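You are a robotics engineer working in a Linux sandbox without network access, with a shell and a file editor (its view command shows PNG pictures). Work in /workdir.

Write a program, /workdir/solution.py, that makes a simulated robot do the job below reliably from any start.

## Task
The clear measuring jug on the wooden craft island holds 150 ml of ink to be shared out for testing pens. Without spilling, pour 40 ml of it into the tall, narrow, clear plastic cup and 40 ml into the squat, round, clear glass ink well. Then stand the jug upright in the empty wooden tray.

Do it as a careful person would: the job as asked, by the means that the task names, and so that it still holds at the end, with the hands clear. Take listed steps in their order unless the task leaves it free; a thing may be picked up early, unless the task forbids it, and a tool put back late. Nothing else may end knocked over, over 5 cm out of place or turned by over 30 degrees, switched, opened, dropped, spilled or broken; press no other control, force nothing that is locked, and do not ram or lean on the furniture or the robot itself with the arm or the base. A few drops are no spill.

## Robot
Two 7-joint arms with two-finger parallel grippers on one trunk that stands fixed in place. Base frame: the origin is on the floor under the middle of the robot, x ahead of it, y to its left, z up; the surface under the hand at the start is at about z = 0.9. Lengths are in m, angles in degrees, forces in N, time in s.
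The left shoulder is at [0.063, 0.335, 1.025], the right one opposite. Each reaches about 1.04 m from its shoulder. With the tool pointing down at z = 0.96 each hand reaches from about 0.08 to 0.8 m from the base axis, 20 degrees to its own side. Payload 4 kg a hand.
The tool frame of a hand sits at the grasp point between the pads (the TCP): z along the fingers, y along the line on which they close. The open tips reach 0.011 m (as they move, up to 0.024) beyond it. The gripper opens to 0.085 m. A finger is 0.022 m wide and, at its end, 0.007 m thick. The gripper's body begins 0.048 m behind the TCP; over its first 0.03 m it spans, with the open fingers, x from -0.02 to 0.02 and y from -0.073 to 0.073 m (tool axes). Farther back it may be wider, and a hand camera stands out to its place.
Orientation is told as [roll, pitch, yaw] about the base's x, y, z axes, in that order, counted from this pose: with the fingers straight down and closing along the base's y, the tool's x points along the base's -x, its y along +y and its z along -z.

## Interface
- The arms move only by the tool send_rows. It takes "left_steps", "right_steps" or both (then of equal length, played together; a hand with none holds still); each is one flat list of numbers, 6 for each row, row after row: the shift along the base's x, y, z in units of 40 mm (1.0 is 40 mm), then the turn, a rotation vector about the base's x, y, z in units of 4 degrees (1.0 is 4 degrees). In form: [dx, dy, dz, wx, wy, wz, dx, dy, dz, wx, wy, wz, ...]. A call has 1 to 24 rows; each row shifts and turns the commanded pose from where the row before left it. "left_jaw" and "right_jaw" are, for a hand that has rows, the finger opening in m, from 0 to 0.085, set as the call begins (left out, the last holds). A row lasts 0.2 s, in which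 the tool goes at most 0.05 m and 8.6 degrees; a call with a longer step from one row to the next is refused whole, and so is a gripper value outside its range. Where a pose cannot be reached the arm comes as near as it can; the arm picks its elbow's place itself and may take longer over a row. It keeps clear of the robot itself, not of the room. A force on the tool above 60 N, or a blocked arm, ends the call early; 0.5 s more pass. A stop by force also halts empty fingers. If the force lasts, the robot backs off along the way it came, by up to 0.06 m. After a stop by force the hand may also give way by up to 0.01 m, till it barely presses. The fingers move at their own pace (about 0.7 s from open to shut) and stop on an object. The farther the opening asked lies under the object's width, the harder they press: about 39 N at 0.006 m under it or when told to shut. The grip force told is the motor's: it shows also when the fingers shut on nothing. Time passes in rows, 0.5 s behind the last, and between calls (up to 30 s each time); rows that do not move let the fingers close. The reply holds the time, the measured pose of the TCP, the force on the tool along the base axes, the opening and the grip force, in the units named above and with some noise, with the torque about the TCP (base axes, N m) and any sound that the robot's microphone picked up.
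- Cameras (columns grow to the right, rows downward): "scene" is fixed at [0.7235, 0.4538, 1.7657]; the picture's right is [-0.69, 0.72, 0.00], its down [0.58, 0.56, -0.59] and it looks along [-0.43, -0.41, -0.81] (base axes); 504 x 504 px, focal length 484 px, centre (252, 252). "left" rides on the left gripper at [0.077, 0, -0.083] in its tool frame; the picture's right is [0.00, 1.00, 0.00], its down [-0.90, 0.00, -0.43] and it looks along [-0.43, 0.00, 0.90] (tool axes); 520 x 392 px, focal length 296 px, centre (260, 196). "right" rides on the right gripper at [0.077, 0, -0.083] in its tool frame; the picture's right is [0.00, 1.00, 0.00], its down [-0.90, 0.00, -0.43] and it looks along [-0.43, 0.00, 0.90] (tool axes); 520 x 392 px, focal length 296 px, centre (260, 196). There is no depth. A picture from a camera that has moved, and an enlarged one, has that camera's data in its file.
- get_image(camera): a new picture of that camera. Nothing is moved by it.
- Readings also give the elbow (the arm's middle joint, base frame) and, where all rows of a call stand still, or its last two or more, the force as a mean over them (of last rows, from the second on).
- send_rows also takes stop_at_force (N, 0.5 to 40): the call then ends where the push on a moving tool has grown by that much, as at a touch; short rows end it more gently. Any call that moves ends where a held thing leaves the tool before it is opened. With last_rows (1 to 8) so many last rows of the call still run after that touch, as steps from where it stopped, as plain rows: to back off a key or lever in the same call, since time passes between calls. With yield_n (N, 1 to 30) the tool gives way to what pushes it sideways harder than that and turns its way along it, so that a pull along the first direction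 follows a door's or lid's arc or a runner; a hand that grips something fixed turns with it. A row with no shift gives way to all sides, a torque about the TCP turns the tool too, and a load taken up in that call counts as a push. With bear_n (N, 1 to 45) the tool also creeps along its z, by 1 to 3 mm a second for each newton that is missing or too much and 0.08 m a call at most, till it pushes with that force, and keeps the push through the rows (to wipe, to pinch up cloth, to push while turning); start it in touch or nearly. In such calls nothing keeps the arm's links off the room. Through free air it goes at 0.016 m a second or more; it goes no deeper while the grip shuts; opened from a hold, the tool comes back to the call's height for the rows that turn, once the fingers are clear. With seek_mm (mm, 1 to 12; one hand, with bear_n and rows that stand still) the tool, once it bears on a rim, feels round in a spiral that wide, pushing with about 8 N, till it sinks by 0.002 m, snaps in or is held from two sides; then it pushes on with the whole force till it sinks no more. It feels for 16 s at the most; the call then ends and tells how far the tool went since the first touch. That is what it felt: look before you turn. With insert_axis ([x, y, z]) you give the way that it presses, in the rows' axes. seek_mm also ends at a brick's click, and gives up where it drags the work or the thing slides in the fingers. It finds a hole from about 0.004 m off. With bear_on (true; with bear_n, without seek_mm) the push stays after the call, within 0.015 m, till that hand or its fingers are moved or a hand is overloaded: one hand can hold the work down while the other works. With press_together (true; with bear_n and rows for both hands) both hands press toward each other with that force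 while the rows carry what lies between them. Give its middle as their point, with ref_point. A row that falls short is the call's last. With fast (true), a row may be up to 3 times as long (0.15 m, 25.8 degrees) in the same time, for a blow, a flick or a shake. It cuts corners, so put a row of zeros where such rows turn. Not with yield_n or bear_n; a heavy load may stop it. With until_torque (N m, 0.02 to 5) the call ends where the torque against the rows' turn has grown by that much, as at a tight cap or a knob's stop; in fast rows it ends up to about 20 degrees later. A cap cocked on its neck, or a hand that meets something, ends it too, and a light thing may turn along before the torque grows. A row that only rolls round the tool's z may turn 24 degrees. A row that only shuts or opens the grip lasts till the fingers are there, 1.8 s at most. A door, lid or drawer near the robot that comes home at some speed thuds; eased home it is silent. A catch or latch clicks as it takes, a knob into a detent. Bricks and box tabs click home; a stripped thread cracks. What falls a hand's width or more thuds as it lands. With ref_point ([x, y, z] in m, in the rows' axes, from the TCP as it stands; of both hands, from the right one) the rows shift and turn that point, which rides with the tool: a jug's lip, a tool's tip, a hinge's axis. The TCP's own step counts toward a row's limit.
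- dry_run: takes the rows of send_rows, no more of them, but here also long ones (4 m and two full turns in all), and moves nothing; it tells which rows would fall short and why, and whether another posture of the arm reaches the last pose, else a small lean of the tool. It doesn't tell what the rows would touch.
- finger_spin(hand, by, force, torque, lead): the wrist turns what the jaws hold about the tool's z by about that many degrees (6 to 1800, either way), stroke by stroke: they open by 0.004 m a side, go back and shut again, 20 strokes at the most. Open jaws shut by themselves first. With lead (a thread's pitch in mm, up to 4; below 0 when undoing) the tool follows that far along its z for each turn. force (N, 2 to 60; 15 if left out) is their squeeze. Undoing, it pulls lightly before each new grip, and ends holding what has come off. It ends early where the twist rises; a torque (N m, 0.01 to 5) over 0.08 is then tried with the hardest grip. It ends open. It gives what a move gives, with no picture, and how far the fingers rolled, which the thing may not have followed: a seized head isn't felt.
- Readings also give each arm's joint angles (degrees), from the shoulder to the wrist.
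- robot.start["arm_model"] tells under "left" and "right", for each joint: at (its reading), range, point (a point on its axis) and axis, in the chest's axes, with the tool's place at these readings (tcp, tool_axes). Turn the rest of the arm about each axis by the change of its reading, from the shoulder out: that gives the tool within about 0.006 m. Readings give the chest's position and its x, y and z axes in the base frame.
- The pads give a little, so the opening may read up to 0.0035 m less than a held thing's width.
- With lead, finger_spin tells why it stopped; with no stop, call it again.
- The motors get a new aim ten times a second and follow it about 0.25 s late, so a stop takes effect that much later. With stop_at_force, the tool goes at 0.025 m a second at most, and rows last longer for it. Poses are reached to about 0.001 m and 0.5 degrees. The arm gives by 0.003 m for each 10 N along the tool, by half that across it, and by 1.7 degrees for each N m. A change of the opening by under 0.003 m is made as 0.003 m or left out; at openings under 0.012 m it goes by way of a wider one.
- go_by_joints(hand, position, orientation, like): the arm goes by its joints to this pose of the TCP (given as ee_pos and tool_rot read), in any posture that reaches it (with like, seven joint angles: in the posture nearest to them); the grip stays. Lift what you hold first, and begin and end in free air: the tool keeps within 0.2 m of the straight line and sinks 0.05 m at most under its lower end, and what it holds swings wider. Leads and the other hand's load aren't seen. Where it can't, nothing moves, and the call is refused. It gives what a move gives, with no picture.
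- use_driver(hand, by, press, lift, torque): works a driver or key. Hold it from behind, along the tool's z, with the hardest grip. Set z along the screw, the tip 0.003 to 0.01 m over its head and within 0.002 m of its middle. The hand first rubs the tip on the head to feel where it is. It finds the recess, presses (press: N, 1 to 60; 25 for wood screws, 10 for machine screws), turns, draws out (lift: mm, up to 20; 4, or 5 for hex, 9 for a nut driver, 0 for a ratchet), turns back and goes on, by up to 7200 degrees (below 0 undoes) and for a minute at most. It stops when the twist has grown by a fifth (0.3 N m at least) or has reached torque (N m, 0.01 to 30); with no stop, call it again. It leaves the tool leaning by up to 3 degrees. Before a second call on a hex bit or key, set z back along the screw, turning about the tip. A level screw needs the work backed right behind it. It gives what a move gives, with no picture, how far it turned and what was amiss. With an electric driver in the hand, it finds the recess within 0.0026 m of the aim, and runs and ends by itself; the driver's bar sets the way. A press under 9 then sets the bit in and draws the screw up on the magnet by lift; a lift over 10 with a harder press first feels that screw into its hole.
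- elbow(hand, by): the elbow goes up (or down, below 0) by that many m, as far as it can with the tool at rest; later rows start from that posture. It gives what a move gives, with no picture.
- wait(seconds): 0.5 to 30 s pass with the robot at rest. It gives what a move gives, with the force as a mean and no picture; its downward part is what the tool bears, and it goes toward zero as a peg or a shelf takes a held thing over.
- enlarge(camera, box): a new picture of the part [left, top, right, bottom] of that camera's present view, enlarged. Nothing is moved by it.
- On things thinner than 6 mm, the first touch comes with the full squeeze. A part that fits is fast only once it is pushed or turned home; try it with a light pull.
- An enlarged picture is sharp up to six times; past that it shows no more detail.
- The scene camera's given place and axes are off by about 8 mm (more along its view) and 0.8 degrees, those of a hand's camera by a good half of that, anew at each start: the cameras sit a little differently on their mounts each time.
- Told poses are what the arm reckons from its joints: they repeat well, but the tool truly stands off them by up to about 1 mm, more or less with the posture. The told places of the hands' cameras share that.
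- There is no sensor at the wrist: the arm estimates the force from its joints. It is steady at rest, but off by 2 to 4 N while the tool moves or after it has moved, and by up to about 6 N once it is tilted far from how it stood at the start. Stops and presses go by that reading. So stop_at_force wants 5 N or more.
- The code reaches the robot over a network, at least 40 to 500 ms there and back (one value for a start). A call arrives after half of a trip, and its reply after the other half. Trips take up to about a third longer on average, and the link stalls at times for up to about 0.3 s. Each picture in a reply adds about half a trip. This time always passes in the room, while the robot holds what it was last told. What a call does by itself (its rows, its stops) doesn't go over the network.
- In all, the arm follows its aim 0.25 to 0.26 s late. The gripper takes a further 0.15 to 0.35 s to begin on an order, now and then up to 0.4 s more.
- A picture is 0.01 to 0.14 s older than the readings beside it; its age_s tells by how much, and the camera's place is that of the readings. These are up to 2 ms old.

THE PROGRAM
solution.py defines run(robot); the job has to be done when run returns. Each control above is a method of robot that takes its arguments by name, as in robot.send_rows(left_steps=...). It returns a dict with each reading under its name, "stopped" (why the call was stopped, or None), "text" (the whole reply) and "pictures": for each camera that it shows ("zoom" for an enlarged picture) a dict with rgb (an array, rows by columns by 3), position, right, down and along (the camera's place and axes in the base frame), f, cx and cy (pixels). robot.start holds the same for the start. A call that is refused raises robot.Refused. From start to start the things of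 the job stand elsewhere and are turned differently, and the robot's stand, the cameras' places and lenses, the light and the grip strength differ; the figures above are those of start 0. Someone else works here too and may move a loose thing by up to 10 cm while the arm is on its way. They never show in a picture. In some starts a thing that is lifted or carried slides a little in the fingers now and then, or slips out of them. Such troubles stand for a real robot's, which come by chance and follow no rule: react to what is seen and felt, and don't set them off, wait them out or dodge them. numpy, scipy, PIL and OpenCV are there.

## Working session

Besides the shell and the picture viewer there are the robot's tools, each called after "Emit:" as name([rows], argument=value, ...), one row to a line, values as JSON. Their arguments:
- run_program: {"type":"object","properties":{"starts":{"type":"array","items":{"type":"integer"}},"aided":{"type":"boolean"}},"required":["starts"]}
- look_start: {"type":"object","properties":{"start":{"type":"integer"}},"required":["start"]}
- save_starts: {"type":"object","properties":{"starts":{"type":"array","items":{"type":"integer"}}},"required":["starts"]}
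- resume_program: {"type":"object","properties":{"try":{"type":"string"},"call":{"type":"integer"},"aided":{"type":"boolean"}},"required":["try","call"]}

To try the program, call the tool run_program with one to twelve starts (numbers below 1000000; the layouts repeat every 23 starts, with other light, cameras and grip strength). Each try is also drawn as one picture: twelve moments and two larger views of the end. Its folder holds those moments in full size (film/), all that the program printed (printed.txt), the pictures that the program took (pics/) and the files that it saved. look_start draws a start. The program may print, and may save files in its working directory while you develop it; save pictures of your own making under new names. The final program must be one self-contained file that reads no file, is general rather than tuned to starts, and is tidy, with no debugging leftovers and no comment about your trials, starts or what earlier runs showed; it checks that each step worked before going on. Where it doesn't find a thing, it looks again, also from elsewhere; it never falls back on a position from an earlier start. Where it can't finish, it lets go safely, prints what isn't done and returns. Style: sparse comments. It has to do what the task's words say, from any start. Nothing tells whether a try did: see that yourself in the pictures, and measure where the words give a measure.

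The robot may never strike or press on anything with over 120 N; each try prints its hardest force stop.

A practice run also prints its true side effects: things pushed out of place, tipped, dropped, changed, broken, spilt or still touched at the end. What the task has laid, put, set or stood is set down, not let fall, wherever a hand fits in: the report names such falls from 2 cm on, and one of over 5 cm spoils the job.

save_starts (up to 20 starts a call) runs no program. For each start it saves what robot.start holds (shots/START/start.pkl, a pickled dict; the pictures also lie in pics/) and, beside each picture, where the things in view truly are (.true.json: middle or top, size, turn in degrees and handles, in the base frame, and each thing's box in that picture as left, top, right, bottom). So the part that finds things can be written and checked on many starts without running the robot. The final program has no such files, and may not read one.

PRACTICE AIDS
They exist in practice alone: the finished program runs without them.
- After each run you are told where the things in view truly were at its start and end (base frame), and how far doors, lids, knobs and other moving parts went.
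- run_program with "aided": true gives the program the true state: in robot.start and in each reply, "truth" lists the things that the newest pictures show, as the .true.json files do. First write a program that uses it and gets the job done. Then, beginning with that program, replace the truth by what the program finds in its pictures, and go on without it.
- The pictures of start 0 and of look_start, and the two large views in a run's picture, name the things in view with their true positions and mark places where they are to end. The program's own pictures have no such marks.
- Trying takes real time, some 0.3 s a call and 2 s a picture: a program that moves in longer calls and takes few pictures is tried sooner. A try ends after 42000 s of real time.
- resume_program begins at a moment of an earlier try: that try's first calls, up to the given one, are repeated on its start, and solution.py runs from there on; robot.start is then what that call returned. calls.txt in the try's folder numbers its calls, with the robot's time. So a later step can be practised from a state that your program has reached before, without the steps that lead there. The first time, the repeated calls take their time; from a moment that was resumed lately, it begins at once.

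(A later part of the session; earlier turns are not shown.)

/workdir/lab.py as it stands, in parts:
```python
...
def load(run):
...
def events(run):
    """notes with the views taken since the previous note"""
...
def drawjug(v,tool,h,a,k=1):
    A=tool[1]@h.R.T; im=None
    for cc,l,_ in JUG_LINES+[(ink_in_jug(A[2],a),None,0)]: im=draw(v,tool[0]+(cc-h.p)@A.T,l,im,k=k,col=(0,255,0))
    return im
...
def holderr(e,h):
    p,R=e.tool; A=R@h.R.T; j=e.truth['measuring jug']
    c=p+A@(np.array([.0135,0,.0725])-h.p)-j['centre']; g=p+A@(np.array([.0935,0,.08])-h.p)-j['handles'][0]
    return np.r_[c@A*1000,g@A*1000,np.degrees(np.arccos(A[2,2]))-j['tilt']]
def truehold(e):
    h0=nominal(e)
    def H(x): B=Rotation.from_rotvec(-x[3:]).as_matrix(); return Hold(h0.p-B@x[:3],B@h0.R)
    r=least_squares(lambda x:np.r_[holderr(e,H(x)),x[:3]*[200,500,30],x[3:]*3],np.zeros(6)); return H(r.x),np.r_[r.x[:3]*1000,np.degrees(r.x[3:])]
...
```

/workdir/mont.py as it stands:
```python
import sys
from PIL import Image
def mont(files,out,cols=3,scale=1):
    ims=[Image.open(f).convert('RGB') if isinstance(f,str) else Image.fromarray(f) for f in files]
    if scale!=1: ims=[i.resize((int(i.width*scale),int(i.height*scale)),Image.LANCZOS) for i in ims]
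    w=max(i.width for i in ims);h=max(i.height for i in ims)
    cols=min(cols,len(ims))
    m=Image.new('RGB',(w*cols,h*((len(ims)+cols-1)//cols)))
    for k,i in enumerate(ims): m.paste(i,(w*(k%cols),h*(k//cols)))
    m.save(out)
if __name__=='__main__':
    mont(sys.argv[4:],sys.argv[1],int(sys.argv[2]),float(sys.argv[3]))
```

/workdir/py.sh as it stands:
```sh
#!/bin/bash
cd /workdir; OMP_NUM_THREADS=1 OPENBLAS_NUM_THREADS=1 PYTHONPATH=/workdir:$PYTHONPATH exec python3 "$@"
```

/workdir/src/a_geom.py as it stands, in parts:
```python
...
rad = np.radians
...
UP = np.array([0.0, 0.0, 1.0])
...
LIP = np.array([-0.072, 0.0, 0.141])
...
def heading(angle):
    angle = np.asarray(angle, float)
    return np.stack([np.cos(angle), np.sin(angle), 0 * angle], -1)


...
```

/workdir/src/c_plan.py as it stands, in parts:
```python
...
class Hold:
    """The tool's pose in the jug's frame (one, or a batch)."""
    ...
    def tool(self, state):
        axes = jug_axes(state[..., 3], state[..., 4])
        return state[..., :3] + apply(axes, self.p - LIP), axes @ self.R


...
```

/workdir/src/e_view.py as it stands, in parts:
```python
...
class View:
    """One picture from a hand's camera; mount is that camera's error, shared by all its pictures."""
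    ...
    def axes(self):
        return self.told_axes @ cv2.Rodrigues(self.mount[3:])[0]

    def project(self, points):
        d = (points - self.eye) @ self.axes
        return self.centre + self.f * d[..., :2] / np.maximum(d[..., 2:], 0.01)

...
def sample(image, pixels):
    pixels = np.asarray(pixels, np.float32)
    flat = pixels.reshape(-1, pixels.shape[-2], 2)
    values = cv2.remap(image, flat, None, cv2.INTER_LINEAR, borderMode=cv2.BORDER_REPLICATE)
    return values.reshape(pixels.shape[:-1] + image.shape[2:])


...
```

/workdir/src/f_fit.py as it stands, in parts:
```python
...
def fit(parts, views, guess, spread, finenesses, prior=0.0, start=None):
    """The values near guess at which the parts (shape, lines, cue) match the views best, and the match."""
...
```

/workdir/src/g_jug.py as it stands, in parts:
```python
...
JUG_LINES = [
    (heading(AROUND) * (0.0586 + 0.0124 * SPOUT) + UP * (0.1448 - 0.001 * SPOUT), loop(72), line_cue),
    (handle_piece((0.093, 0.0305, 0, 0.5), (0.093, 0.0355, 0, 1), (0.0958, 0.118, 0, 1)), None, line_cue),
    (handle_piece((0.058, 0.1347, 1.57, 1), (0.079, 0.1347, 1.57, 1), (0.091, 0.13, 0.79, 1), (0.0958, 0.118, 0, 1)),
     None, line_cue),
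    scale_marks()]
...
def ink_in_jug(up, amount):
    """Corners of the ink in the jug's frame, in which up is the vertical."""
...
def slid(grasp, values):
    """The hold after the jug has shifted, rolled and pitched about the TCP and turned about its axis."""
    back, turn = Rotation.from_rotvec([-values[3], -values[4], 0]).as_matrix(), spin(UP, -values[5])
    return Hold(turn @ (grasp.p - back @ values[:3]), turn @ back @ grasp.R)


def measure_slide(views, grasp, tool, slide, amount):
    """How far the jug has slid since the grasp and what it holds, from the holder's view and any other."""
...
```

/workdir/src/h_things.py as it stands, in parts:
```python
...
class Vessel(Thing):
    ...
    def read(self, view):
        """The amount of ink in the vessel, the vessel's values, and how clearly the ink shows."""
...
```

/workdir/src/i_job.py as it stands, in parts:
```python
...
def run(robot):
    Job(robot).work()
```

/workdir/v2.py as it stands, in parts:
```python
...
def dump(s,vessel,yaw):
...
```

View /workdir/tmp/m.png

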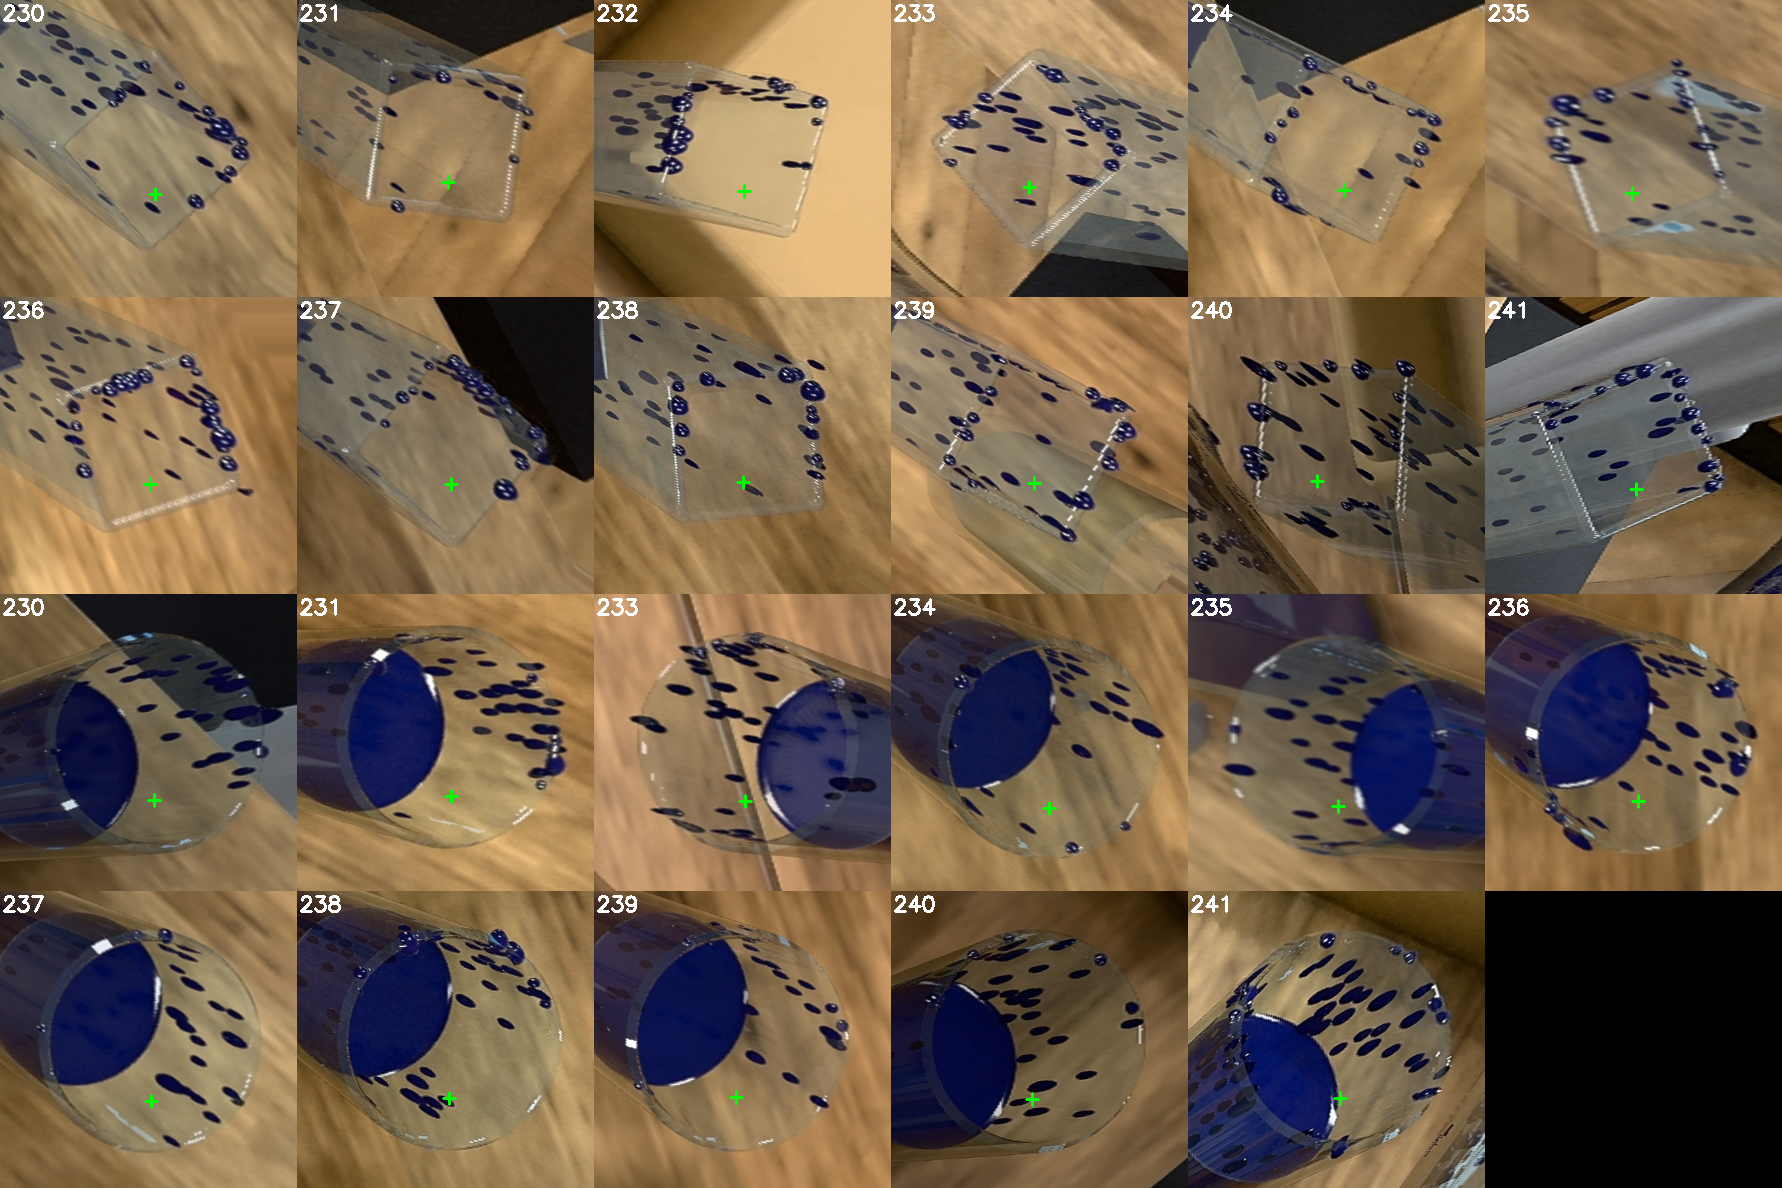

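```bash
cd /workdir && cat > tmp/h8.py <<'E'
from lab import *
import multiprocessing as mp
def one(run):
    out=[]; prev=None; RR=[r for r in pickle.load(open('tmp/reread.pkl','rb')) if r[0]==run[-3:]]; got={}; k=0
    for e in events(run):
        if e.kind=='dose': got[e.name]=RR[k][3]; k+=1
        if e.kind=='hold':
            h,x=truehold(e); g=Hold(*e.grasped); V=150-sum(got.values())
            hv=[v for v in e.views if v.hand==e.hand][-1:]+[v for v in e.views if v.hand!=e.hand and v.zoom][-1:]
            s,a,m=measure_slide(hv,g,e.tool,np.zeros(6) if e.slide is None else e.slide,V); hh=slid(g,s)
            A=e.tool[1]@hh.R.T; B=e.tool[1]@h.R.T; lip=(e.tool[0]+A@(LIP-hh.p))-(e.tool[0]+B@(LIP-h.p))
            out.append('%s w%.2f true z%5.1f roll%5.1f pitch%5.1f | got z%5.1f roll%5.1f pitch%5.1f dV%4.0f m%.2f lip%s'%(run[-3:],1e3*e.st[e.hand+'_grip_width'],x[2],x[3],x[4],s[2]*1e3,np.degrees(s[3]),np.degrees(s[4]),a-V,m,(lip*1e3).round().astype(int)))
    return out
if __name__=='__main__':
    with mp.Pool(2) as p:
        for o in p.map(one,['runs/013_start%d'%n for n in (230,231,233,234,235,236,237,240,241)]): print('\n'.join(o))
E
./py.sh tmp/h8.py
```

```text
230 w49.20 true z -1.0 roll -0.8 pitch -1.0 | got z  0.3 roll  0.0 pitch -1.0 dV  -3 m0.18 lip[ 0 -2  0]
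230 w49.20 true z  0.0 roll -0.8 pitch -0.8 | got z  0.7 roll  0.2 pitch -0.5 dV  -1 m0.20 lip[ 0 -2  0]
230 w49.20 true z -0.1 roll -0.2 pitch -0.7 | got z  0.7 roll  0.1 pitch -0.6 dV  -2 m0.21 lip[ 0 -2  0]
230 w49.20 true z  0.1 roll -1.0 pitch -0.8 | got z  0.4 roll  0.1 pitch -0.6 dV  -1 m0.24 lip[-2  0  0]
230 w49.20 true z -0.4 roll -0.6 pitch -1.0 | got z  0.6 roll  0.4 pitch -0.8 dV  -2 m0.22 lip[-1 -1  0]
230 w49.20 true z -0.9 roll -1.2 pitch -0.6 | got z  0.0 roll  0.2 pitch -0.6 dV  -2 m0.22 lip[-1 -1 -1]
230 w48.80 true z  0.2 roll -0.9 pitch -0.9 | got z -0.8 roll  0.2 pitch -0.2 dV  11 m0.23 lip[ 2 -2  1]
231 w49.30 true z  0.0 roll -3.5 pitch -0.1 | got z  0.4 roll  0.2 pitch -0.0 dV  -2 m0.16 lip[ 5 -4 -1]
231 w49.30 true z -0.2 roll -2.5 pitch  0.2 | got z  1.5 roll  0.3 pitch -0.2 dV  -1 m0.17 lip[ 3 -4 -1]
231 w49.30 true z -0.5 roll -3.6 pitch -0.0 | got z  0.7 roll  0.3 pitch -0.1 dV  -2 m0.18 lip[ 6 -5  0]
231 w49.30 true z -0.9 roll -2.7 pitch -0.2 | got z -0.2 roll -0.6 pitch -0.7 dV  -2 m0.15 lip[ 1 -4 -2]
231 w49.30 true z  0.2 roll -2.1 pitch -0.4 | got z -0.5 roll  0.5 pitch  0.4 dV   7 m0.16 lip[ 1 -5  1]
231 w48.30 true z -1.7 roll -8.8 pitch -1.3 | got z -0.8 roll -0.6 pitch -1.5 dV  -4 m0.13 lip[  6 -17   0]
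231 w47.60 true z -4.2 roll-13.2 pitch -1.0 | got z -3.0 roll -0.6 pitch -1.2 dV   0 m0.10 lip[  8 -23   1]
231 w46.90 true z -6.1 roll -4.2 pitch -2.5 | got z -7.9 roll -0.1 pitch -2.7 dV  21 m0.13 lip[17 -2 -2]
233 w48.80 true z -0.4 roll  0.7 pitch -1.1 | got z -1.7 roll  0.4 pitch  0.5 dV  -2 m0.17 lip[0 2 3]
233 w48.80 true z -1.0 roll  1.4 pitch -0.4 | got z -2.2 roll  0.3 pitch  0.3 dV  -3 m0.17 lip[0 0 1]
233 w48.80 true z -1.0 roll  0.9 pitch -0.5 | got z -1.7 roll  0.2 pitch  0.1 dV  -2 m0.17 lip[-1  1  1]
233 w48.80 true z -0.6 roll  0.6 pitch -1.2 | got z -2.3 roll -0.1 pitch -0.4 dV   7 m0.18 lip[0 1 0]
233 w49.10 true z  0.0 roll -1.2 pitch -0.9 | got z -1.7 roll -0.1 pitch -0.4 dV  -2 m0.18 lip[ 3 -1 -1]
233 w48.80 true z -0.1 roll -0.5 pitch -0.5 | got z -1.5 roll -0.0 pitch -0.3 dV  -2 m0.16 lip[ 1 -1 -2]
233 w48.80 true z  0.1 roll -0.4 pitch -1.2 | got z -1.8 roll  0.2 pitch -0.1 dV   1 m0.15 lip[ 1 -1  1]
233 w48.80 true z -0.1 roll -0.8 pitch -1.2 | got z -2.0 roll  0.3 pitch -0.1 dV  -0 m0.16 lip[ 2 -1  1]
233 w48.80 true z -0.2 roll  0.5 pitch -0.9 | got z -2.5 roll  0.0 pitch -0.9 dV  11 m0.27 lip[ 1 -2 -2]
234 w48.80 true z -1.8 roll -4.2 pitch -4.1 | got z -1.2 roll  1.4 pitch -3.7 dV -14 m0.14 lip[ 8 -6  0]
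234 w48.80 true z -2.4 roll -3.9 pitch -4.1 | got z -0.3 roll  1.3 pitch -4.5 dV  -3 m0.18 lip[ 7 -5  0]
234 w48.80 true z -1.7 roll -3.3 pitch -4.1 | got z -0.4 roll  1.4 pitch -4.0 dV  -3 m0.17 lip[ 8 -5  1]
234 w48.80 true z -1.9 roll -5.2 pitch -4.3 | got z -0.2 roll  1.2 pitch -4.4 dV  -1 m0.18 lip[ 9 -7  1]
234 w48.80 true z -2.3 roll -4.0 pitch -4.5 | got z -1.5 roll  1.2 pitch -4.3 dV  -1 m0.19 lip[ 7 -5  1]
234 w48.80 true z -2.3 roll -4.4 pitch -3.7 | got z -0.8 roll  1.1 pitch -4.4 dV  -1 m0.18 lip[ 9 -5  0]
234 w48.00 true z -5.2 roll -0.9 pitch -4.3 | got z -5.6 roll -0.4 pitch -2.8 dV   6 m0.13 lip[5 0 4]
235 w47.90 true z -4.7 roll 10.4 pitch -2.4 | got z -5.7 roll  1.7 pitch -2.3 dV  -4 m0.15 lip[ 10 -13   0]
235 w47.90 true z -4.7 roll 10.4 pitch -2.7 | got z -5.0 roll  1.1 pitch -2.8 dV   3 m0.15 lip[ 10 -14   0]
235 w47.50 true z -5.8 roll 13.4 pitch -1.5 | got z -5.7 roll  1.2 pitch -2.2 dV  -6 m0.14 lip[ 13 -19   0]
235 w47.50 true z -6.3 roll 13.6 pitch -1.5 | got z -5.2 roll  1.7 pitch -1.9 dV  -8 m0.14 lip[ 15 -19   2]
235 w47.50 true z -6.4 roll 13.1 pitch -1.6 | got z -6.5 roll  1.3 pitch -1.5 dV   0 m0.14 lip[ 14 -17   1]
235 w47.50 true z -6.7 roll 12.9 pitch -1.6 | got z -5.1 roll  1.9 pitch -1.9 dV  -8 m0.16 lip[ 14 -18   2]
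235 w47.50 true z -6.6 roll 12.9 pitch -1.6 | got z -7.1 roll  1.7 pitch -0.9 dV   0 m0.16 lip[ 12 -15   2]
235 w47.50 true z -5.9 roll  3.8 pitch -1.7 | got z -5.9 roll  1.8 pitch -1.7 dV  13 m0.17 lip[ 4 -7  0]
235 w49.30 true z  0.0 roll -0.2 pitch -0.2 | got z  0.8 roll  0.2 pitch -0.1 dV   9 m0.23 lip[1 0 1]
236 w49.20 true z -0.2 roll -1.2 pitch -0.1 | got z  0.2 roll  0.4 pitch -0.4 dV   3 m0.18 lip[ 0 -1 -2]
236 w49.20 true z -0.9 roll -1.7 pitch -0.3 | got z  0.1 roll  0.4 pitch -0.4 dV   1 m0.22 lip[ 1 -2 -1]
236 w49.20 true z -0.6 roll -1.7 pitch  0.0 | got z  0.1 roll  0.4 pitch -0.5 dV   0 m0.22 lip[ 1 -1 -2]
236 w49.20 true z -0.6 roll -1.1 pitch -0.4 | got z  0.2 roll  0.4 pitch -0.6 dV   0 m0.21 lip[ 1 -2 -1]
236 w48.90 true z -0.3 roll -2.0 pitch -0.2 | got z  0.0 roll  0.4 pitch -0.5 dV   1 m0.23 lip[ 3 -1 -1]
236 w48.30 true z -1.7 roll -7.0 pitch -2.3 | got z  0.9 roll -0.1 pitch -2.7 dV  -1 m0.18 lip[15 -3  1]
236 w48.30 true z -2.4 roll -7.0 pitch -1.8 | got z  0.7 roll -0.0 pitch -2.4 dV  -1 m0.19 lip[14 -3  1]
236 w48.30 true z -2.3 roll -7.4 pitch -2.1 | got z  0.5 roll -0.0 pitch -2.4 dV  -1 m0.19 lip[14 -3  1]
236 w45.60 true z -8.5 roll -3.0 pitch -2.5 | got z -5.7 roll -0.3 pitch -2.4 dV  -3 m0.13 lip[ 16 -13   4]
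237 w48.60 true z -1.4 roll  1.8 pitch -0.8 | got z  0.5 roll  0.5 pitch -0.4 dV   8 m0.18 lip[-1 -2  2]
237 w48.60 true z -1.6 roll  2.1 pitch -0.6 | got z  1.6 roll  0.7 pitch -0.8 dV   5 m0.20 lip[-3 -1  1]
237 w48.60 true z -1.8 roll  0.8 pitch -1.0 | got z -0.8 roll  0.7 pitch  0.1 dV   4 m0.20 lip[-1 -3  3]
237 w48.60 true z -2.1 roll  1.3 pitch -0.6 | got z -0.8 roll  0.7 pitch -0.0 dV   5 m0.21 lip[-1 -2  2]
237 w48.60 true z -1.7 roll  3.0 pitch -0.7 | got z  0.1 roll  0.7 pitch -0.7 dV   1 m0.20 lip[-4  1  0]
237 w48.60 true z -2.5 roll  2.5 pitch -0.7 | got z  2.0 roll  0.7 pitch -1.2 dV  -0 m0.24 lip[-2 -3  1]
237 w48.60 true z -2.4 roll  1.8 pitch -0.6 | got z  1.5 roll  0.4 pitch -1.1 dV   1 m0.24 lip[-1 -3  1]
237 w48.60 true z -2.1 roll  2.1 pitch -1.1 | got z  1.3 roll  0.4 pitch -1.1 dV   0 m0.23 lip[-2 -2  2]
237 w48.60 true z -1.8 roll -0.2 pitch -1.0 | got z -1.0 roll  0.2 pitch -0.4 dV  10 m0.17 lip[1 0 2]
240 w49.20 true z -0.8 roll -1.3 pitch -0.9 | got z  1.4 roll -0.1 pitch -1.2 dV  11 m0.16 lip[-1 -1  1]
240 w49.20 true z -0.9 roll -2.5 pitch -1.0 | got z  2.5 roll  0.0 pitch -1.9 dV  -3 m0.17 lip[ 3 -2  0]
240 w49.20 true z -1.8 roll -2.1 pitch -0.8 | got z  1.2 roll -0.3 pitch -1.6 dV   2 m0.18 lip[ 2 -1  0]
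240 w49.20 true z -1.6 roll -2.1 pitch -0.6 | got z  1.6 roll -0.5 pitch -2.1 dV   1 m0.18 lip[ 1  0 -1]
240 w48.40 true z -5.7 roll -4.2 pitch -2.8 | got z -7.8 roll -1.6 pitch -3.4 dV  -5 m0.13 lip[ 2  7 -2]
240 w48.40 true z -5.8 roll -4.7 pitch -2.7 | got z -5.7 roll  0.6 pitch -3.2 dV   1 m0.11 lip[ 7  9 -1]
240 w48.40 true z -6.0 roll -4.6 pitch -2.6 | got z -6.4 roll -0.0 pitch -2.9 dV   4 m0.12 lip[ 6  8 -1]
240 w48.40 true z -6.0 roll -1.5 pitch -2.4 | got z -2.1 roll -0.5 pitch -2.4 dV  -1 m0.15 lip[3 0 4]
241 w48.80 true z -1.3 roll  0.5 pitch -0.8 | got z -1.9 roll -0.4 pitch -0.5 dV   4 m0.25 lip[ 0 -1 -1]
241 w48.80 true z -1.2 roll  0.9 pitch -0.7 | got z -1.6 roll -0.1 pitch -0.9 dV  -1 m0.23 lip[-2 -1 -1]
241 w48.80 true z -1.8 roll  1.8 pitch -0.2 | got z -2.4 roll -0.3 pitch -0.5 dV   3 m0.24 lip[-4 -2 -2]
241 w48.80 true z -2.1 roll  0.9 pitch -0.5 | got z -2.5 roll -0.3 pitch -0.5 dV   2 m0.25 lip[-1 -1 -1]
241 w48.80 true z -1.6 roll  0.6 pitch -0.5 | got z -0.2 roll  0.3 pitch -1.1 dV   1 m0.25 lip[-1 -1 -1]
241 w48.80 true z -1.9 roll  0.1 pitch -0.7 | got z -0.7 roll  0.2 pitch -1.2 dV   1 m0.23 lip[ 0 -1 -1]
241 w48.80 true z -1.8 roll  0.4 pitch -0.8 | got z -0.8 roll  0.3 pitch -1.0 dV   0 m0.24 lip[-2 -2  0]
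241 w48.80 true z -1.5 roll  0.3 pitch -1.1 | got z -0.3 roll  0.3 pitch -1.4 dV  -0 m0.25 lip[-1 -2 -1]
241 w48.80 true z -1.1 roll  0.4 pitch -1.2 | got z -1.9 roll -0.2 pitch -0.4 dV  12 m0.27 lip[-2 -1  1]
```

```bash
cd /workdir && cat > tmp/h8.py <<'E'
from lab import *
import multiprocessing as mp
def one(run):
    out=[]; prev=None; RR=[r for r in pickle.load(open('tmp/reread.pkl','rb')) if r[0]==run[-3:]]; got={}; k=0; ims=[]; w0=0
    for e in events(run):
        if e.kind=='dose' and '013' in run: got[e.name]=RR[k][3]; k+=1
        if e.kind=='hold':
            g=Hold(*e.grasped); V=150-sum(got.values()); w=1e3*e.st[e.hand+'_grip_width']
            hv=[v for v in e.views if v.hand==e.hand][-1:]+[v for v in e.views if v.hand!=e.hand and v.zoom][-1:]
            s,a,m=measure_slide(hv,g,e.tool,np.zeros(6) if e.slide is None else e.slide,V); hh=slid(g,s)
            out.append('%s w%.1f got %s %s dV%4.0f m%.2f err%s'%(run[-3:],w,(s[:3]*1e3).round(1),np.degrees(s[3:]).round(1),a-V,m,holderr(e,hh).round(0).astype(int)))
            if w<48.35 and w!=w0: ims+=[drawjug(v,e.tool,hh,a) for v in hv]
            w0=w
    return out,ims
if __name__=='__main__':
    I=[]
    with mp.Pool(2) as p:
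        for o,ims in p.map(one,['runs/013_start%d'%n for n in (231,235,236,240)]+['runs/014_start263']): print('\n'.join(o)); I+=ims
    mont(I,'tmp/m.png',4,1)
E
./py.sh tmp/h8.py
```

```text
231 w49.3 got [-0.9  0.1  0.4] [ 0.2 -0.  -1. ] dV  -2 m0.16 err[-1  0  1 -2  2  0  0]
231 w49.3 got [-1.  -0.6  1.5] [ 0.3 -0.2 -1. ] dV  -1 m0.17 err[-2  0  1 -2  0  2  0]
231 w49.3 got [-0.9 -0.3  0.7] [ 0.3 -0.1 -0.9] dV  -2 m0.18 err[-1  0  1 -2  2  1  0]
231 w49.3 got [-1.   0.3 -0.2] [-0.6 -0.7 -0.7] dV  -2 m0.15 err[-1  0  0 -2  1  1  1]
231 w49.3 got [ 0.2 -0.1 -0.5] [ 0.5  0.4 -0.5] dV   7 m0.16 err[-1  0  0 -1  1 -1 -1]
231 w48.3 got [ 0.3 -1.  -0.8] [-0.6 -1.5 -0.7] dV  -4 m0.13 err[0 0 1 0 5 0 0]
231 w47.6 got [ 0.6 -0.8 -3. ] [-0.6 -1.2 -1.9] dV   0 m0.10 err[0 0 1 1 7 0 0]
231 w46.9 got [ 0.5 -0.9 -7.9] [-0.1 -2.7 -0.7] dV  21 m0.13 err[ 1  2 -1  1 16 -2 -1]
235 w47.9 got [-0.2 -0.4 -5.7] [ 1.7 -2.3  1.2] dV  -4 m0.15 err[ 0 -1 -1  0 -6 -1 -1]
235 w47.9 got [-0.  -0.1 -5. ] [ 1.1 -2.8  1.4] dV   3 m0.15 err[ 1 -1 -1  0 -6 -1  0]
235 w47.5 got [ 0.3 -0.2 -5.7] [ 1.2 -2.2  0.1] dV  -6 m0.14 err[  1  -2  -1   1 -11  -1   0]
235 w47.5 got [ 0.6  0.7 -5.2] [ 1.7 -1.9  0.2] dV  -8 m0.14 err[ 2 -1  0  2 -9  0  0]
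235 w47.5 got [-0.1  0.3 -6.5] [ 1.3 -1.5  1.8] dV   0 m0.14 err[ 0 -1  0  0 -7 -1 -1]
235 w47.5 got [ 0.8  0.3 -5.1] [ 1.9 -1.9  0.2] dV  -8 m0.16 err[ 2  0  1  2 -9  1  0]
235 w47.5 got [ 0.5 -0.5 -7.1] [ 1.7 -0.9  2.2] dV   0 m0.16 err[ 0 -2  0  1 -7 -2 -1]
235 w47.5 got [ 0.6  0.2 -5.9] [ 1.8 -1.7  1.9] dV  13 m0.17 err[ 1 -1  0  1 -7  0 -1]
235 w49.3 got [-0.6  0.4  0.8] [ 0.2 -0.1 -0.2] dV   9 m0.23 err[-1  1  1 -1  2  1  0]
236 w49.2 got [-1.3 -0.3  0.2] [ 0.4 -0.4 -1.4] dV   3 m0.18 err[-2  0  0 -2 -1  1  0]
236 w49.2 got [-1.5 -0.5  0.1] [ 0.4 -0.4 -0.8] dV   1 m0.22 err[-1  0  1 -1  0  1  0]
236 w49.2 got [-1.3 -0.2  0.1] [ 0.4 -0.5 -0.8] dV   0 m0.22 err[-1  1  0 -1  0  1  0]
236 w49.2 got [-1.2 -0.2  0.2] [ 0.4 -0.6 -0.8] dV   0 m0.21 err[-1  0  1 -2  0  1  0]
236 w48.9 got [-0.5 -0.   0. ] [ 0.4 -0.5 -0.9] dV   1 m0.23 err[-1  0  0 -1  0  0  0]
236 w48.3 got [-0.3 -0.9  0.9] [-0.1 -2.7 -0.3] dV  -1 m0.18 err[1 0 2 0 5 2 0]
236 w48.3 got [-1.  -0.6  0.7] [-0.  -2.4  0.1] dV  -1 m0.19 err[0 1 2 0 6 3 0]
236 w48.3 got [-0.8 -0.7  0.5] [-0.  -2.4 -0.2] dV  -1 m0.19 err[0 1 2 0 5 3 0]
236 w45.6 got [-0.7  1.4 -5.7] [-0.3 -2.4  0.5] dV  -3 m0.13 err[ 0  3  3  2 22  3 -1]
240 w49.2 got [0.3 0.7 1.4] [-0.1 -1.2 -0.2] dV  11 m0.16 err[0 2 2 0 1 2 0]
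240 w49.2 got [-0.1 -1.4  2.5] [ 0.  -1.9 -0.2] dV  -3 m0.17 err[1 0 2 0 0 4 1]
240 w49.2 got [ 0.2 -0.3  1.2] [-0.3 -1.6 -0. ] dV   2 m0.18 err[1 1 2 0 1 3 0]
240 w49.2 got [-0.   0.1  1.6] [-0.5 -2.1  0. ] dV   1 m0.18 err[1 1 1 1 1 4 1]
240 w48.4 got [ 0.2 -0.7 -7.8] [-1.6 -3.4 -0.1] dV  -5 m0.13 err[ 1 -1 -3  1  2 -2  0]
240 w48.4 got [-0.9 -1.7 -5.7] [ 0.6 -3.2  0.7] dV   1 m0.11 err[0 0 0 0 4 0 1]
240 w48.4 got [-0.4 -2.3 -6.4] [-0.  -2.9  0.1] dV   4 m0.12 err[ 0 -1 -1  0  2  0  0]
240 w48.4 got [-1.1 -0.5 -2.1] [-0.5 -2.4 -1.4] dV  -1 m0.15 err[-1  0  4 -2  1  4  0]
263 w46.7 got [  0.3   0.9 -22.1] [ 1.5 -2.   1.5] dV  -3 m0.14 err[ 0  0  0  0 -6  0  0]
263 w46.7 got [ -0.5   0.4 -20.1] [ 1.5 -3.2 -0.4] dV   0 m0.16 err[  1  -1   2   1 -10   2   0]
263 w46.7 got [ -0.9   0.7 -20.2] [ 1.5 -3.1  0.3] dV -10 m0.16 err[ 0  0  1  1 -8  2  1]
263 w46.7 got [ -0.2   1.1 -21.8] [ 1.4 -2.1  1.4] dV -23 m0.14 err[ 1  0  1  0 -6  1  0]
```

View /workdir/tmp/m.png

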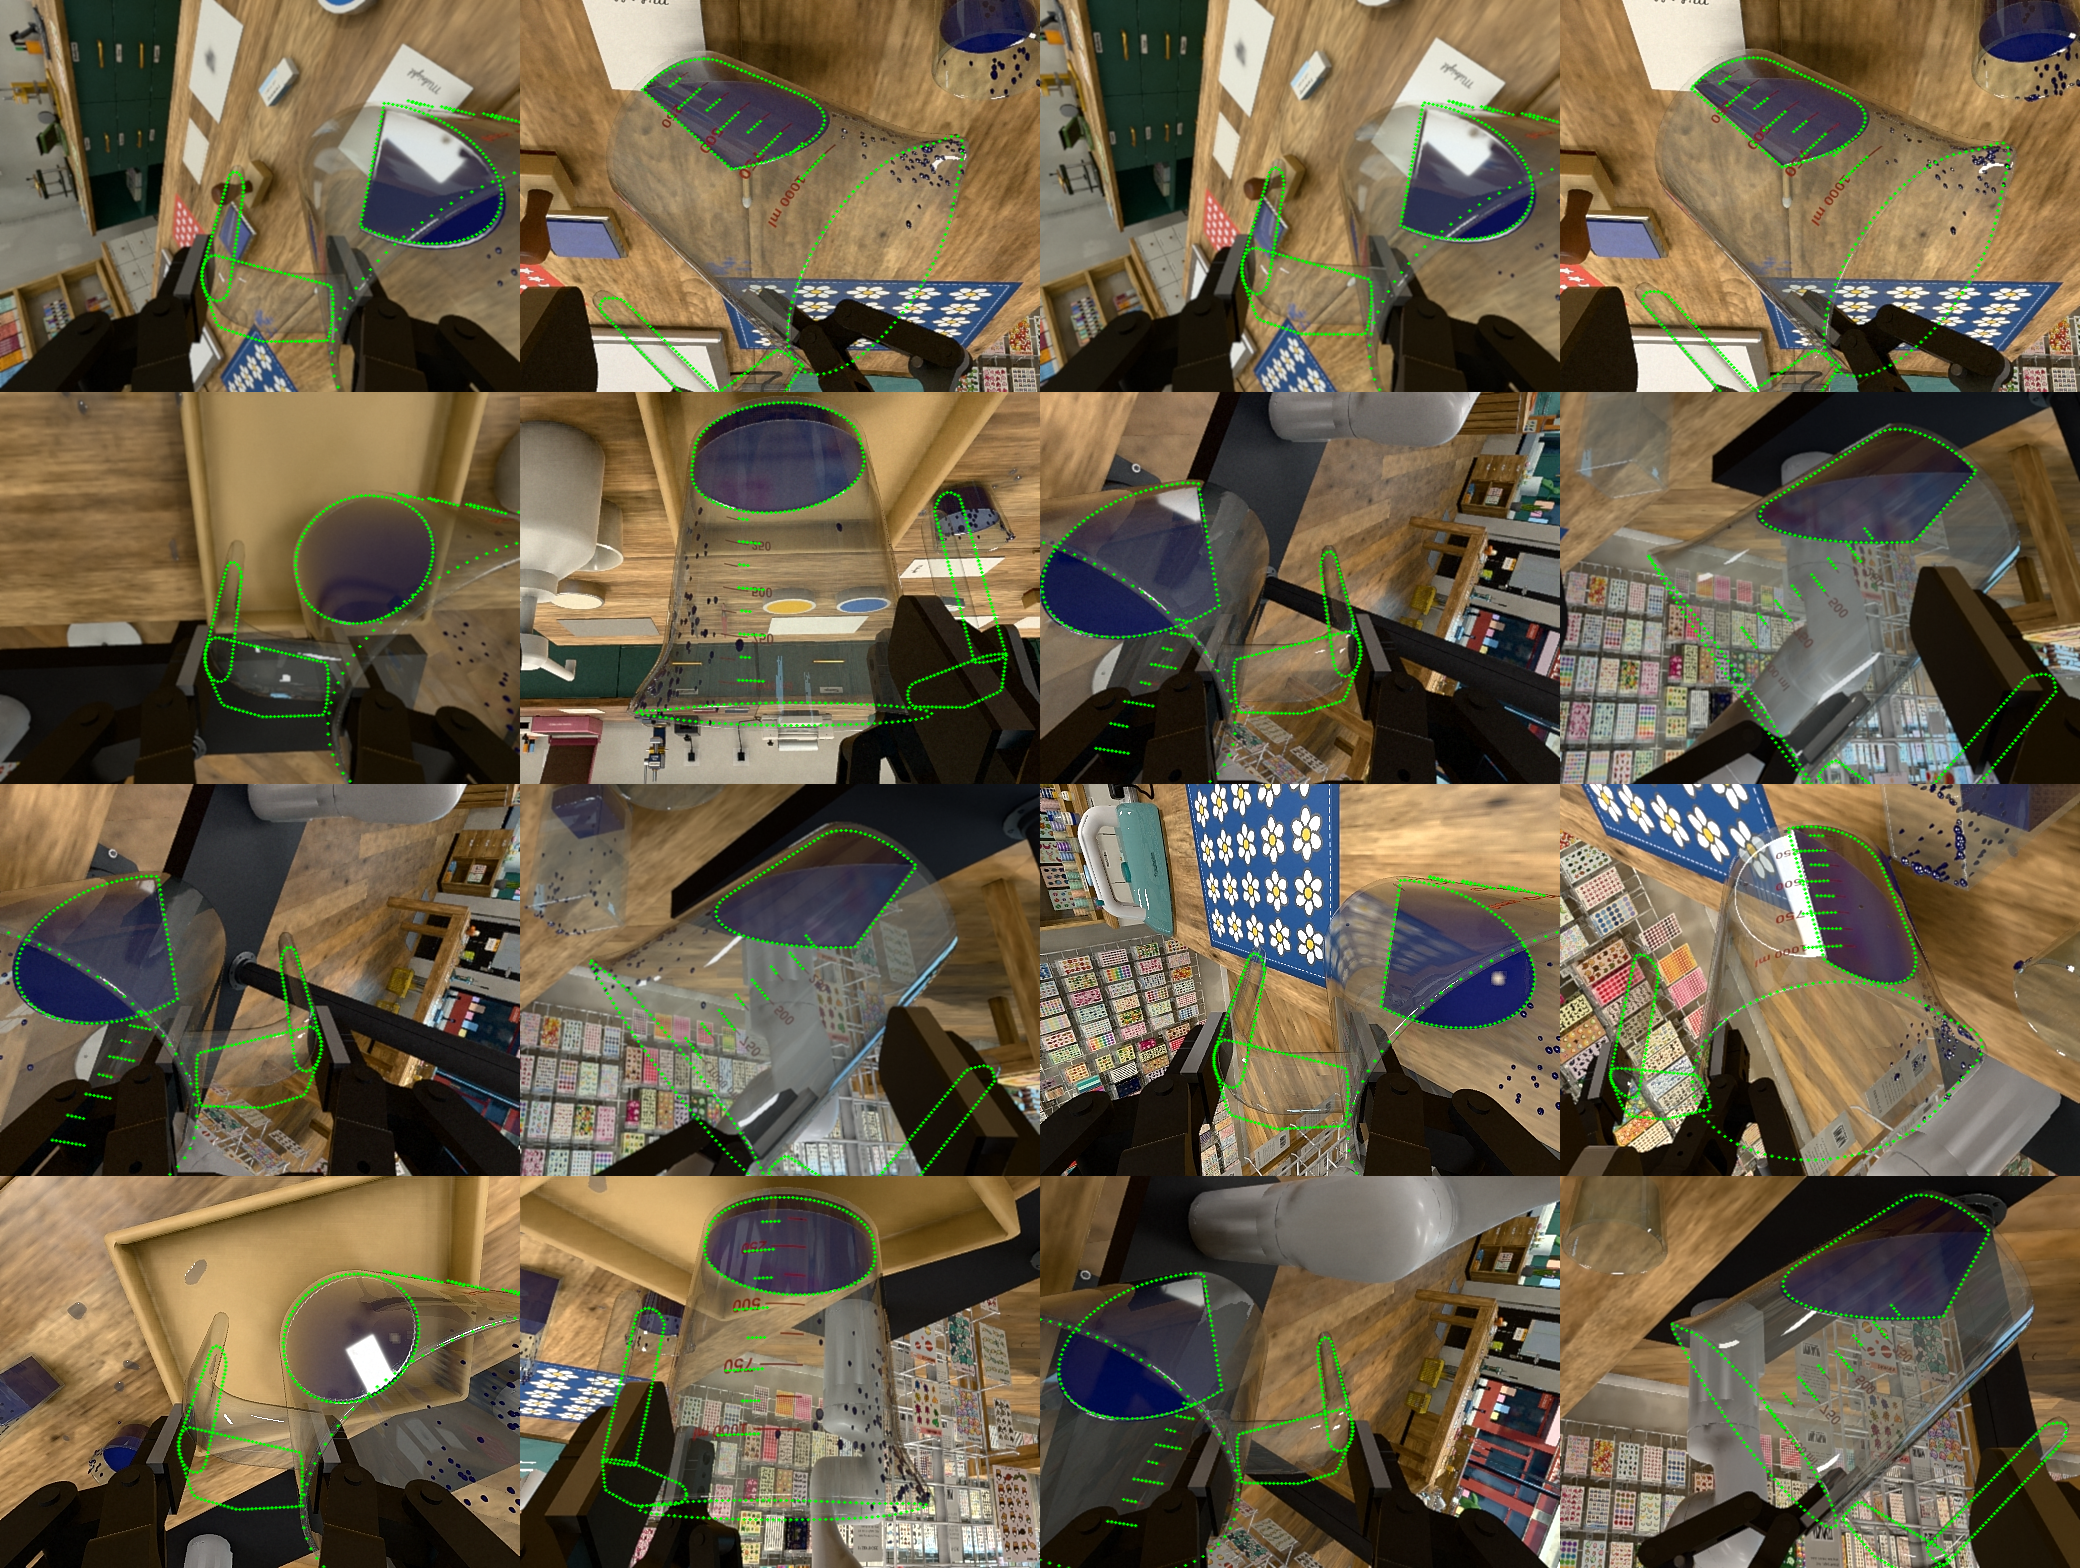

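```bash
cd /workdir && cat >> lab.py <<'E'
def trueslide(e,g):
    r=least_squares(lambda x:np.r_[holderr(e,slid(g,x))*[1,1,1,1,1,1,.7],x*[300,1500,20,20,3,1]],np.zeros(6)); return r.x
def fmt(s): return '%s %s'%((np.array(s[:3])*1e3).round(1),np.degrees(s[3:6]).round(1))
E
cat > tmp/h9.py <<'E'
from lab import *
import multiprocessing as mp
def one(run):
    out=[]; RR=[r for r in pickle.load(open('tmp/reread.pkl','rb')) if r[0]==run[-3:]]; got={}; k=0; tops=[]; w0=None
    L=pickle.load(open(run+'/log.pkl','rb'))
    for e in events(run):
        if e.kind=='dose' and (e.top,e.amount) not in tops: tops.append((e.top,e.amount)); got[e.name]=RR[k][3] if RR[k][4]>.17 else 6; k+=1
        if e.kind=='hold':
            g=Hold(*e.grasped); V=150-sum(got.values()); w=1e3*e.st[e.hand+'_grip_width']
            hv=[v for v in e.views if v.hand==e.hand][-1:]+[v for v in e.views if v.hand!=e.hand and v.zoom][-1:]
            w0=None
            for tag,kk,r in L:
                if 'time_s' in r and r['time_s']<=e.st['time_s'] and kk.get(e.hand+'_jaw')==0: w0=1e3*r[e.hand+'_grip_width']
            out.append(dict(run=run[-3:],w=w,w0=w0,V=V,tool=e.tool,g=e.grasped,true=trueslide(e,g),tilt=e.state[4],views=[{k:x for k,x in v.__dict__.items() if k!='log'}|{'mount':v.mount.copy()} for v in hv]))
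    return out
if __name__=='__main__':
    with mp.Pool(2) as p: R=sum(p.map(one,sorted(glob.glob('runs/01[34]_*'))),[])
    pickle.dump(R,open('tmp/holds.pkl','wb')); last=None
    for d in R:
        if last!=(d['run'],d['w']): print(d['run'],'dw %.1f'%(d['w0']-d['w']),fmt(d['true']),'tilt %.0f'%np.degrees(d['tilt']))
        last=d['run'],d['w']
E
./py.sh tmp/h9.py
```

```text
230 dw 0.0 [ 0.5 -0.1 -1. ] [-0.9 -1.   0.1] tilt 50
230 dw 0.4 [0.5 0.  0.3] [-0.3 -1.  -0.5] tilt 0
231 dw 0.0 [0.6 0.  0.1] [ 0.4 -0.2 -2.1] tilt 50
231 dw 1.0 [ 0.5 -0.  -1.2] [-0.  -1.6 -4.8] tilt 50
231 dw 1.7 [ 0.2 -0.  -3.3] [-0.5 -1.6 -6.9] tilt 50
231 dw 2.4 [ 0.  -0.1 -5.9] [ -0.7  -3.2 -10.6] tilt 0
232 dw 0.5 [ 0.4  0.  -0.6] [ 0.3 -1.   0.9] tilt 50
233 dw 0.3 [ 0.4  0.  -0.4] [ 0.7 -1.1 -0.1] tilt 50
233 dw 0.0 [ 0.4 -0.  -0. ] [-0.4 -0.9 -0.4] tilt 50
233 dw 0.3 [ 1.  -0.  -0.1] [-0.4 -0.6 -0. ] tilt 50
234 dw 0.4 [-0.7  0.  -1.6] [-0.  -4.2 -2.3] tilt 50
234 dw 1.2 [-0.7 -0.1 -5.1] [-0.5 -4.5 -5.1] tilt 0
235 dw 1.4 [-0.5  0.1 -4.2] [ 0.9 -2.6  5.1] tilt 50
235 dw 1.8 [-0.5  0.1 -5. ] [ 1.3 -1.9  6.4] tilt 50
235 dw 0.0 [ 0.2 -0.1  0. ] [-0.4 -0.2 -1. ] tilt 0
236 dw 0.0 [ 0.6 -0.  -0.2] [-0.3 -0.1 -0.5] tilt 50
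236 dw 0.3 [ 0.5 -0.  -0.3] [-0.1 -0.2 -1. ] tilt 50
236 dw 0.9 [-0.4  0.  -1.4] [ 0.1 -2.5 -3.9] tilt 50
236 dw 3.6 [-0.5  0.2 -8.1] [  1.1  -2.9 -13.2] tilt 0
237 dw 0.4 [ 1.1  0.  -1.4] [ 0.6 -0.8  0.6] tilt 50
238 dw 0.4 [ 0.6 -0.  -1.1] [-0.  -0.8 -0.3] tilt 50
239 dw 0.3 [ 0.9 -0.1 -1.9] [-1.3 -0.6  1.5] tilt 50
239 dw 0.0 [ 1.1  0.  -0.7] [ 0.2  1.  -0.5] tilt 0
240 dw 0.4 [ 0.3 -0.1 -0.8] [-1.3 -0.9  0.1] tilt 50
240 dw 1.2 [-0.3 -0.1 -5.7] [-0.9 -2.8 -1.7] tilt 50
241 dw 0.4 [ 0.3  0.  -1.3] [ 0.7 -0.8 -0.1] tilt 50
253 dw 0.8 [ 0.2 -0.  -5.2] [-0.7 -2.  -2.6] tilt 50
254 dw 0.7 [ 0.7 -0.  -0.4] [-0.3 -0.9  0.8] tilt 50
255 dw 0.4 [ 0.7  0.  -0.1] [ 0.1 -1.1 -0.1] tilt 50
256 dw 0.6 [ 0.3 -0.  -3.9] [-0.1 -4.   2.7] tilt 50
257 dw 0.5 [-0.3  0.   0.5] [ 0.2 -0.7  0.9] tilt 50
258 dw 1.3 [  0.1   0.  -16.5] [ 0.2 -4.2 -2.8] tilt 50
259 dw 0.0 [ 0.5  0.  -0.4] [ 0.4  0.  -1.3] tilt 50
260 dw 0.0 [ 0.4  0.  -0. ] [ 0.2 -0.9 -0.6] tilt 50
261 dw 0.0 [ 1.1 -0.  -0.3] [-0.1 -0.3  0.2] tilt 50
262 dw 0.0 [ 0.1 -0.1 -0.2] [-1.9 -0.7  0.2] tilt 50
262 dw 0.5 [-0.9 -0.  -4.5] [-0.6 -2.6 -1.4] tilt 50
263 dw 3.0 [ -0.1   0.1 -21.9] [ 1.6 -2.3  5.5] tilt 50
264 dw 0.4 [ 0.7 -0.  -0.9] [ 0.  -0.6 -1.2] tilt 50
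```

```bash
cd /workdir && cat > tmp/h10.py <<'E'
from lab import *
import multiprocessing as mp
D=pickle.load(open('tmp/holds.pkl','rb'))
for d in D:
    vs=[]
    for x in d['views']:
        v=View.__new__(View); v.__dict__.update(x); v.log=np.log(v.rgb.astype(np.float32)+12); vs.append(v)
    d['views']=vs; d['g']=Hold(*d['g'])
cnt={}; S=[]
for d in D:
    k=(d['run'],d['w'],d['tilt']>.1); cnt[k]=cnt.get(k,0)+1
    if cnt[k]<=(2 if d['w0']-d['w']>.75 else 1): S.append(d)
def getparts(d):
    grasp,tool,views=d['g'],d['tool'],d['views']
    def shape(corners):
        def posed(values):
            hold = slid(grasp, values); axes = tool[1] @ hold.R.T
            inside = ink_in_jug(axes[2], values[6])[corners] if isinstance(corners, slice) else corners
            return tool[0] + (inside - hold.p) @ axes.T
        return posed
    rim, bar, yoke, marks = [(shape(corners), lines, cue) for corners, lines, cue in JUG_LINES]
    return dict(rim=rim,bar=bar,yoke=yoke,marks=marks,top=(shape(slice(32)), None, ink_cue),ink=(shape(slice(64)), None, ink_cue)),shape
def score(d,s):
    h,t=slid(d['g'],s),slid(d['g'],d['true']); lip=((LIP-h.p)@h.R-(LIP-t.p)@t.R)@t.R.T
    return np.r_[lip*1e3,np.degrees(s[3:6]-d['true'][3:6])]
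def report(R):
    A=np.array([score(d,r[0]) for d,r in zip(S,R)]); big=np.array([d['w0']-d['w']>.75 for d in S])
    for n,k in(('calm',~big),('slid',big)): print('  ',n,k.sum(),'rms',np.sqrt((A[k]**2).mean(0)).round(1),'max',np.abs(A[k]).max(0).round(1))
    return A
def prof(d):
    P,_=getparts(d); x=np.r_[d['true'],d['V']]; out={}
    for name in('rim','bar','yoke','marks'):
        for i,v in enumerate(d['views']):
            r=[]
            for dy in(-8,-4,0,4,8):
                y=x.copy(); y[5]+=rad(dy)
                r.append(fit([P[name]],[v],y,[.0005,.0005,.0008,.005,.005,.003,1],(.001,),.005)[1])
            out[name,i]=r
    return out
if __name__=='__main__':
    with mp.Pool(2) as p: R=p.map(prof,S)
    for k in R[0]:
        A=np.array([r[k] for r in R if k in r]); print(k,A.mean(0),'peak at 0: %.2f'%(A.argmax(1)==2).mean())
E
./py.sh tmp/h10.py
```

```text
('rim', 0) [0.167 0.167 0.167 0.166 0.165] peak at 0: 0.21
('rim', 1) [0.073 0.077 0.081 0.076 0.072] peak at 0: 0.41
('bar', 0) [0.042 0.089 0.11  0.088 0.05 ] peak at 0: 0.63
('bar', 1) [ 0.006  0.028  0.085  0.052 -0.001] peak at 0: 0.45
('yoke', 0) [-0.001  0.009  0.052  0.036  0.009] peak at 0: 0.52
('yoke', 1) [0.022 0.023 0.02  0.023 0.03 ] peak at 0: 0.16
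('marks', 0) [-0.007  0.015  0.041  0.054  0.051] peak at 0: 0.15
('marks', 1) [0.254 0.377 0.41  0.307 0.209] peak at 0: 0.80
```

```bash
cd /workdir && cat > tmp/h11.py <<'E'
exec(open('tmp/h10.py').read().split("def prof")[0])
ang=np.arange(225,295,.15); zs=np.arange(.135,.01,-.00015); Z,A=np.meshgrid(zs,rad(ang),indexing='ij')
W=heading(A)*(0.0512+0.0608*Z)[...,None]+UP*Z[...,None]
ims=[];acc=0
for d in S:
    if d['tilt']<.1 or len(d['views'])<2: continue
    h=slid(d['g'],d['true']); ax=d['tool'][1]@h.R.T; v=d['views'][1]; px=v.project(d['tool'][0]+(W-h.p)@ax.T)
    im=sample(v.rgb,px).copy(); 
    for a in(249,258,266): im[:,int((a-225)/.15)][::6]=(0,255,0)
    cv2.putText(im,d['run'],(2,30),0,1,(255,255,255),2); ims.append(cv2.resize(im,None,fx=.5,fy=.5,interpolation=cv2.INTER_AREA))
mont(ims[::2][:24],'tmp/m.png',8,1)
E
./py.sh tmp/h11.py
```

```text
(no output)
```

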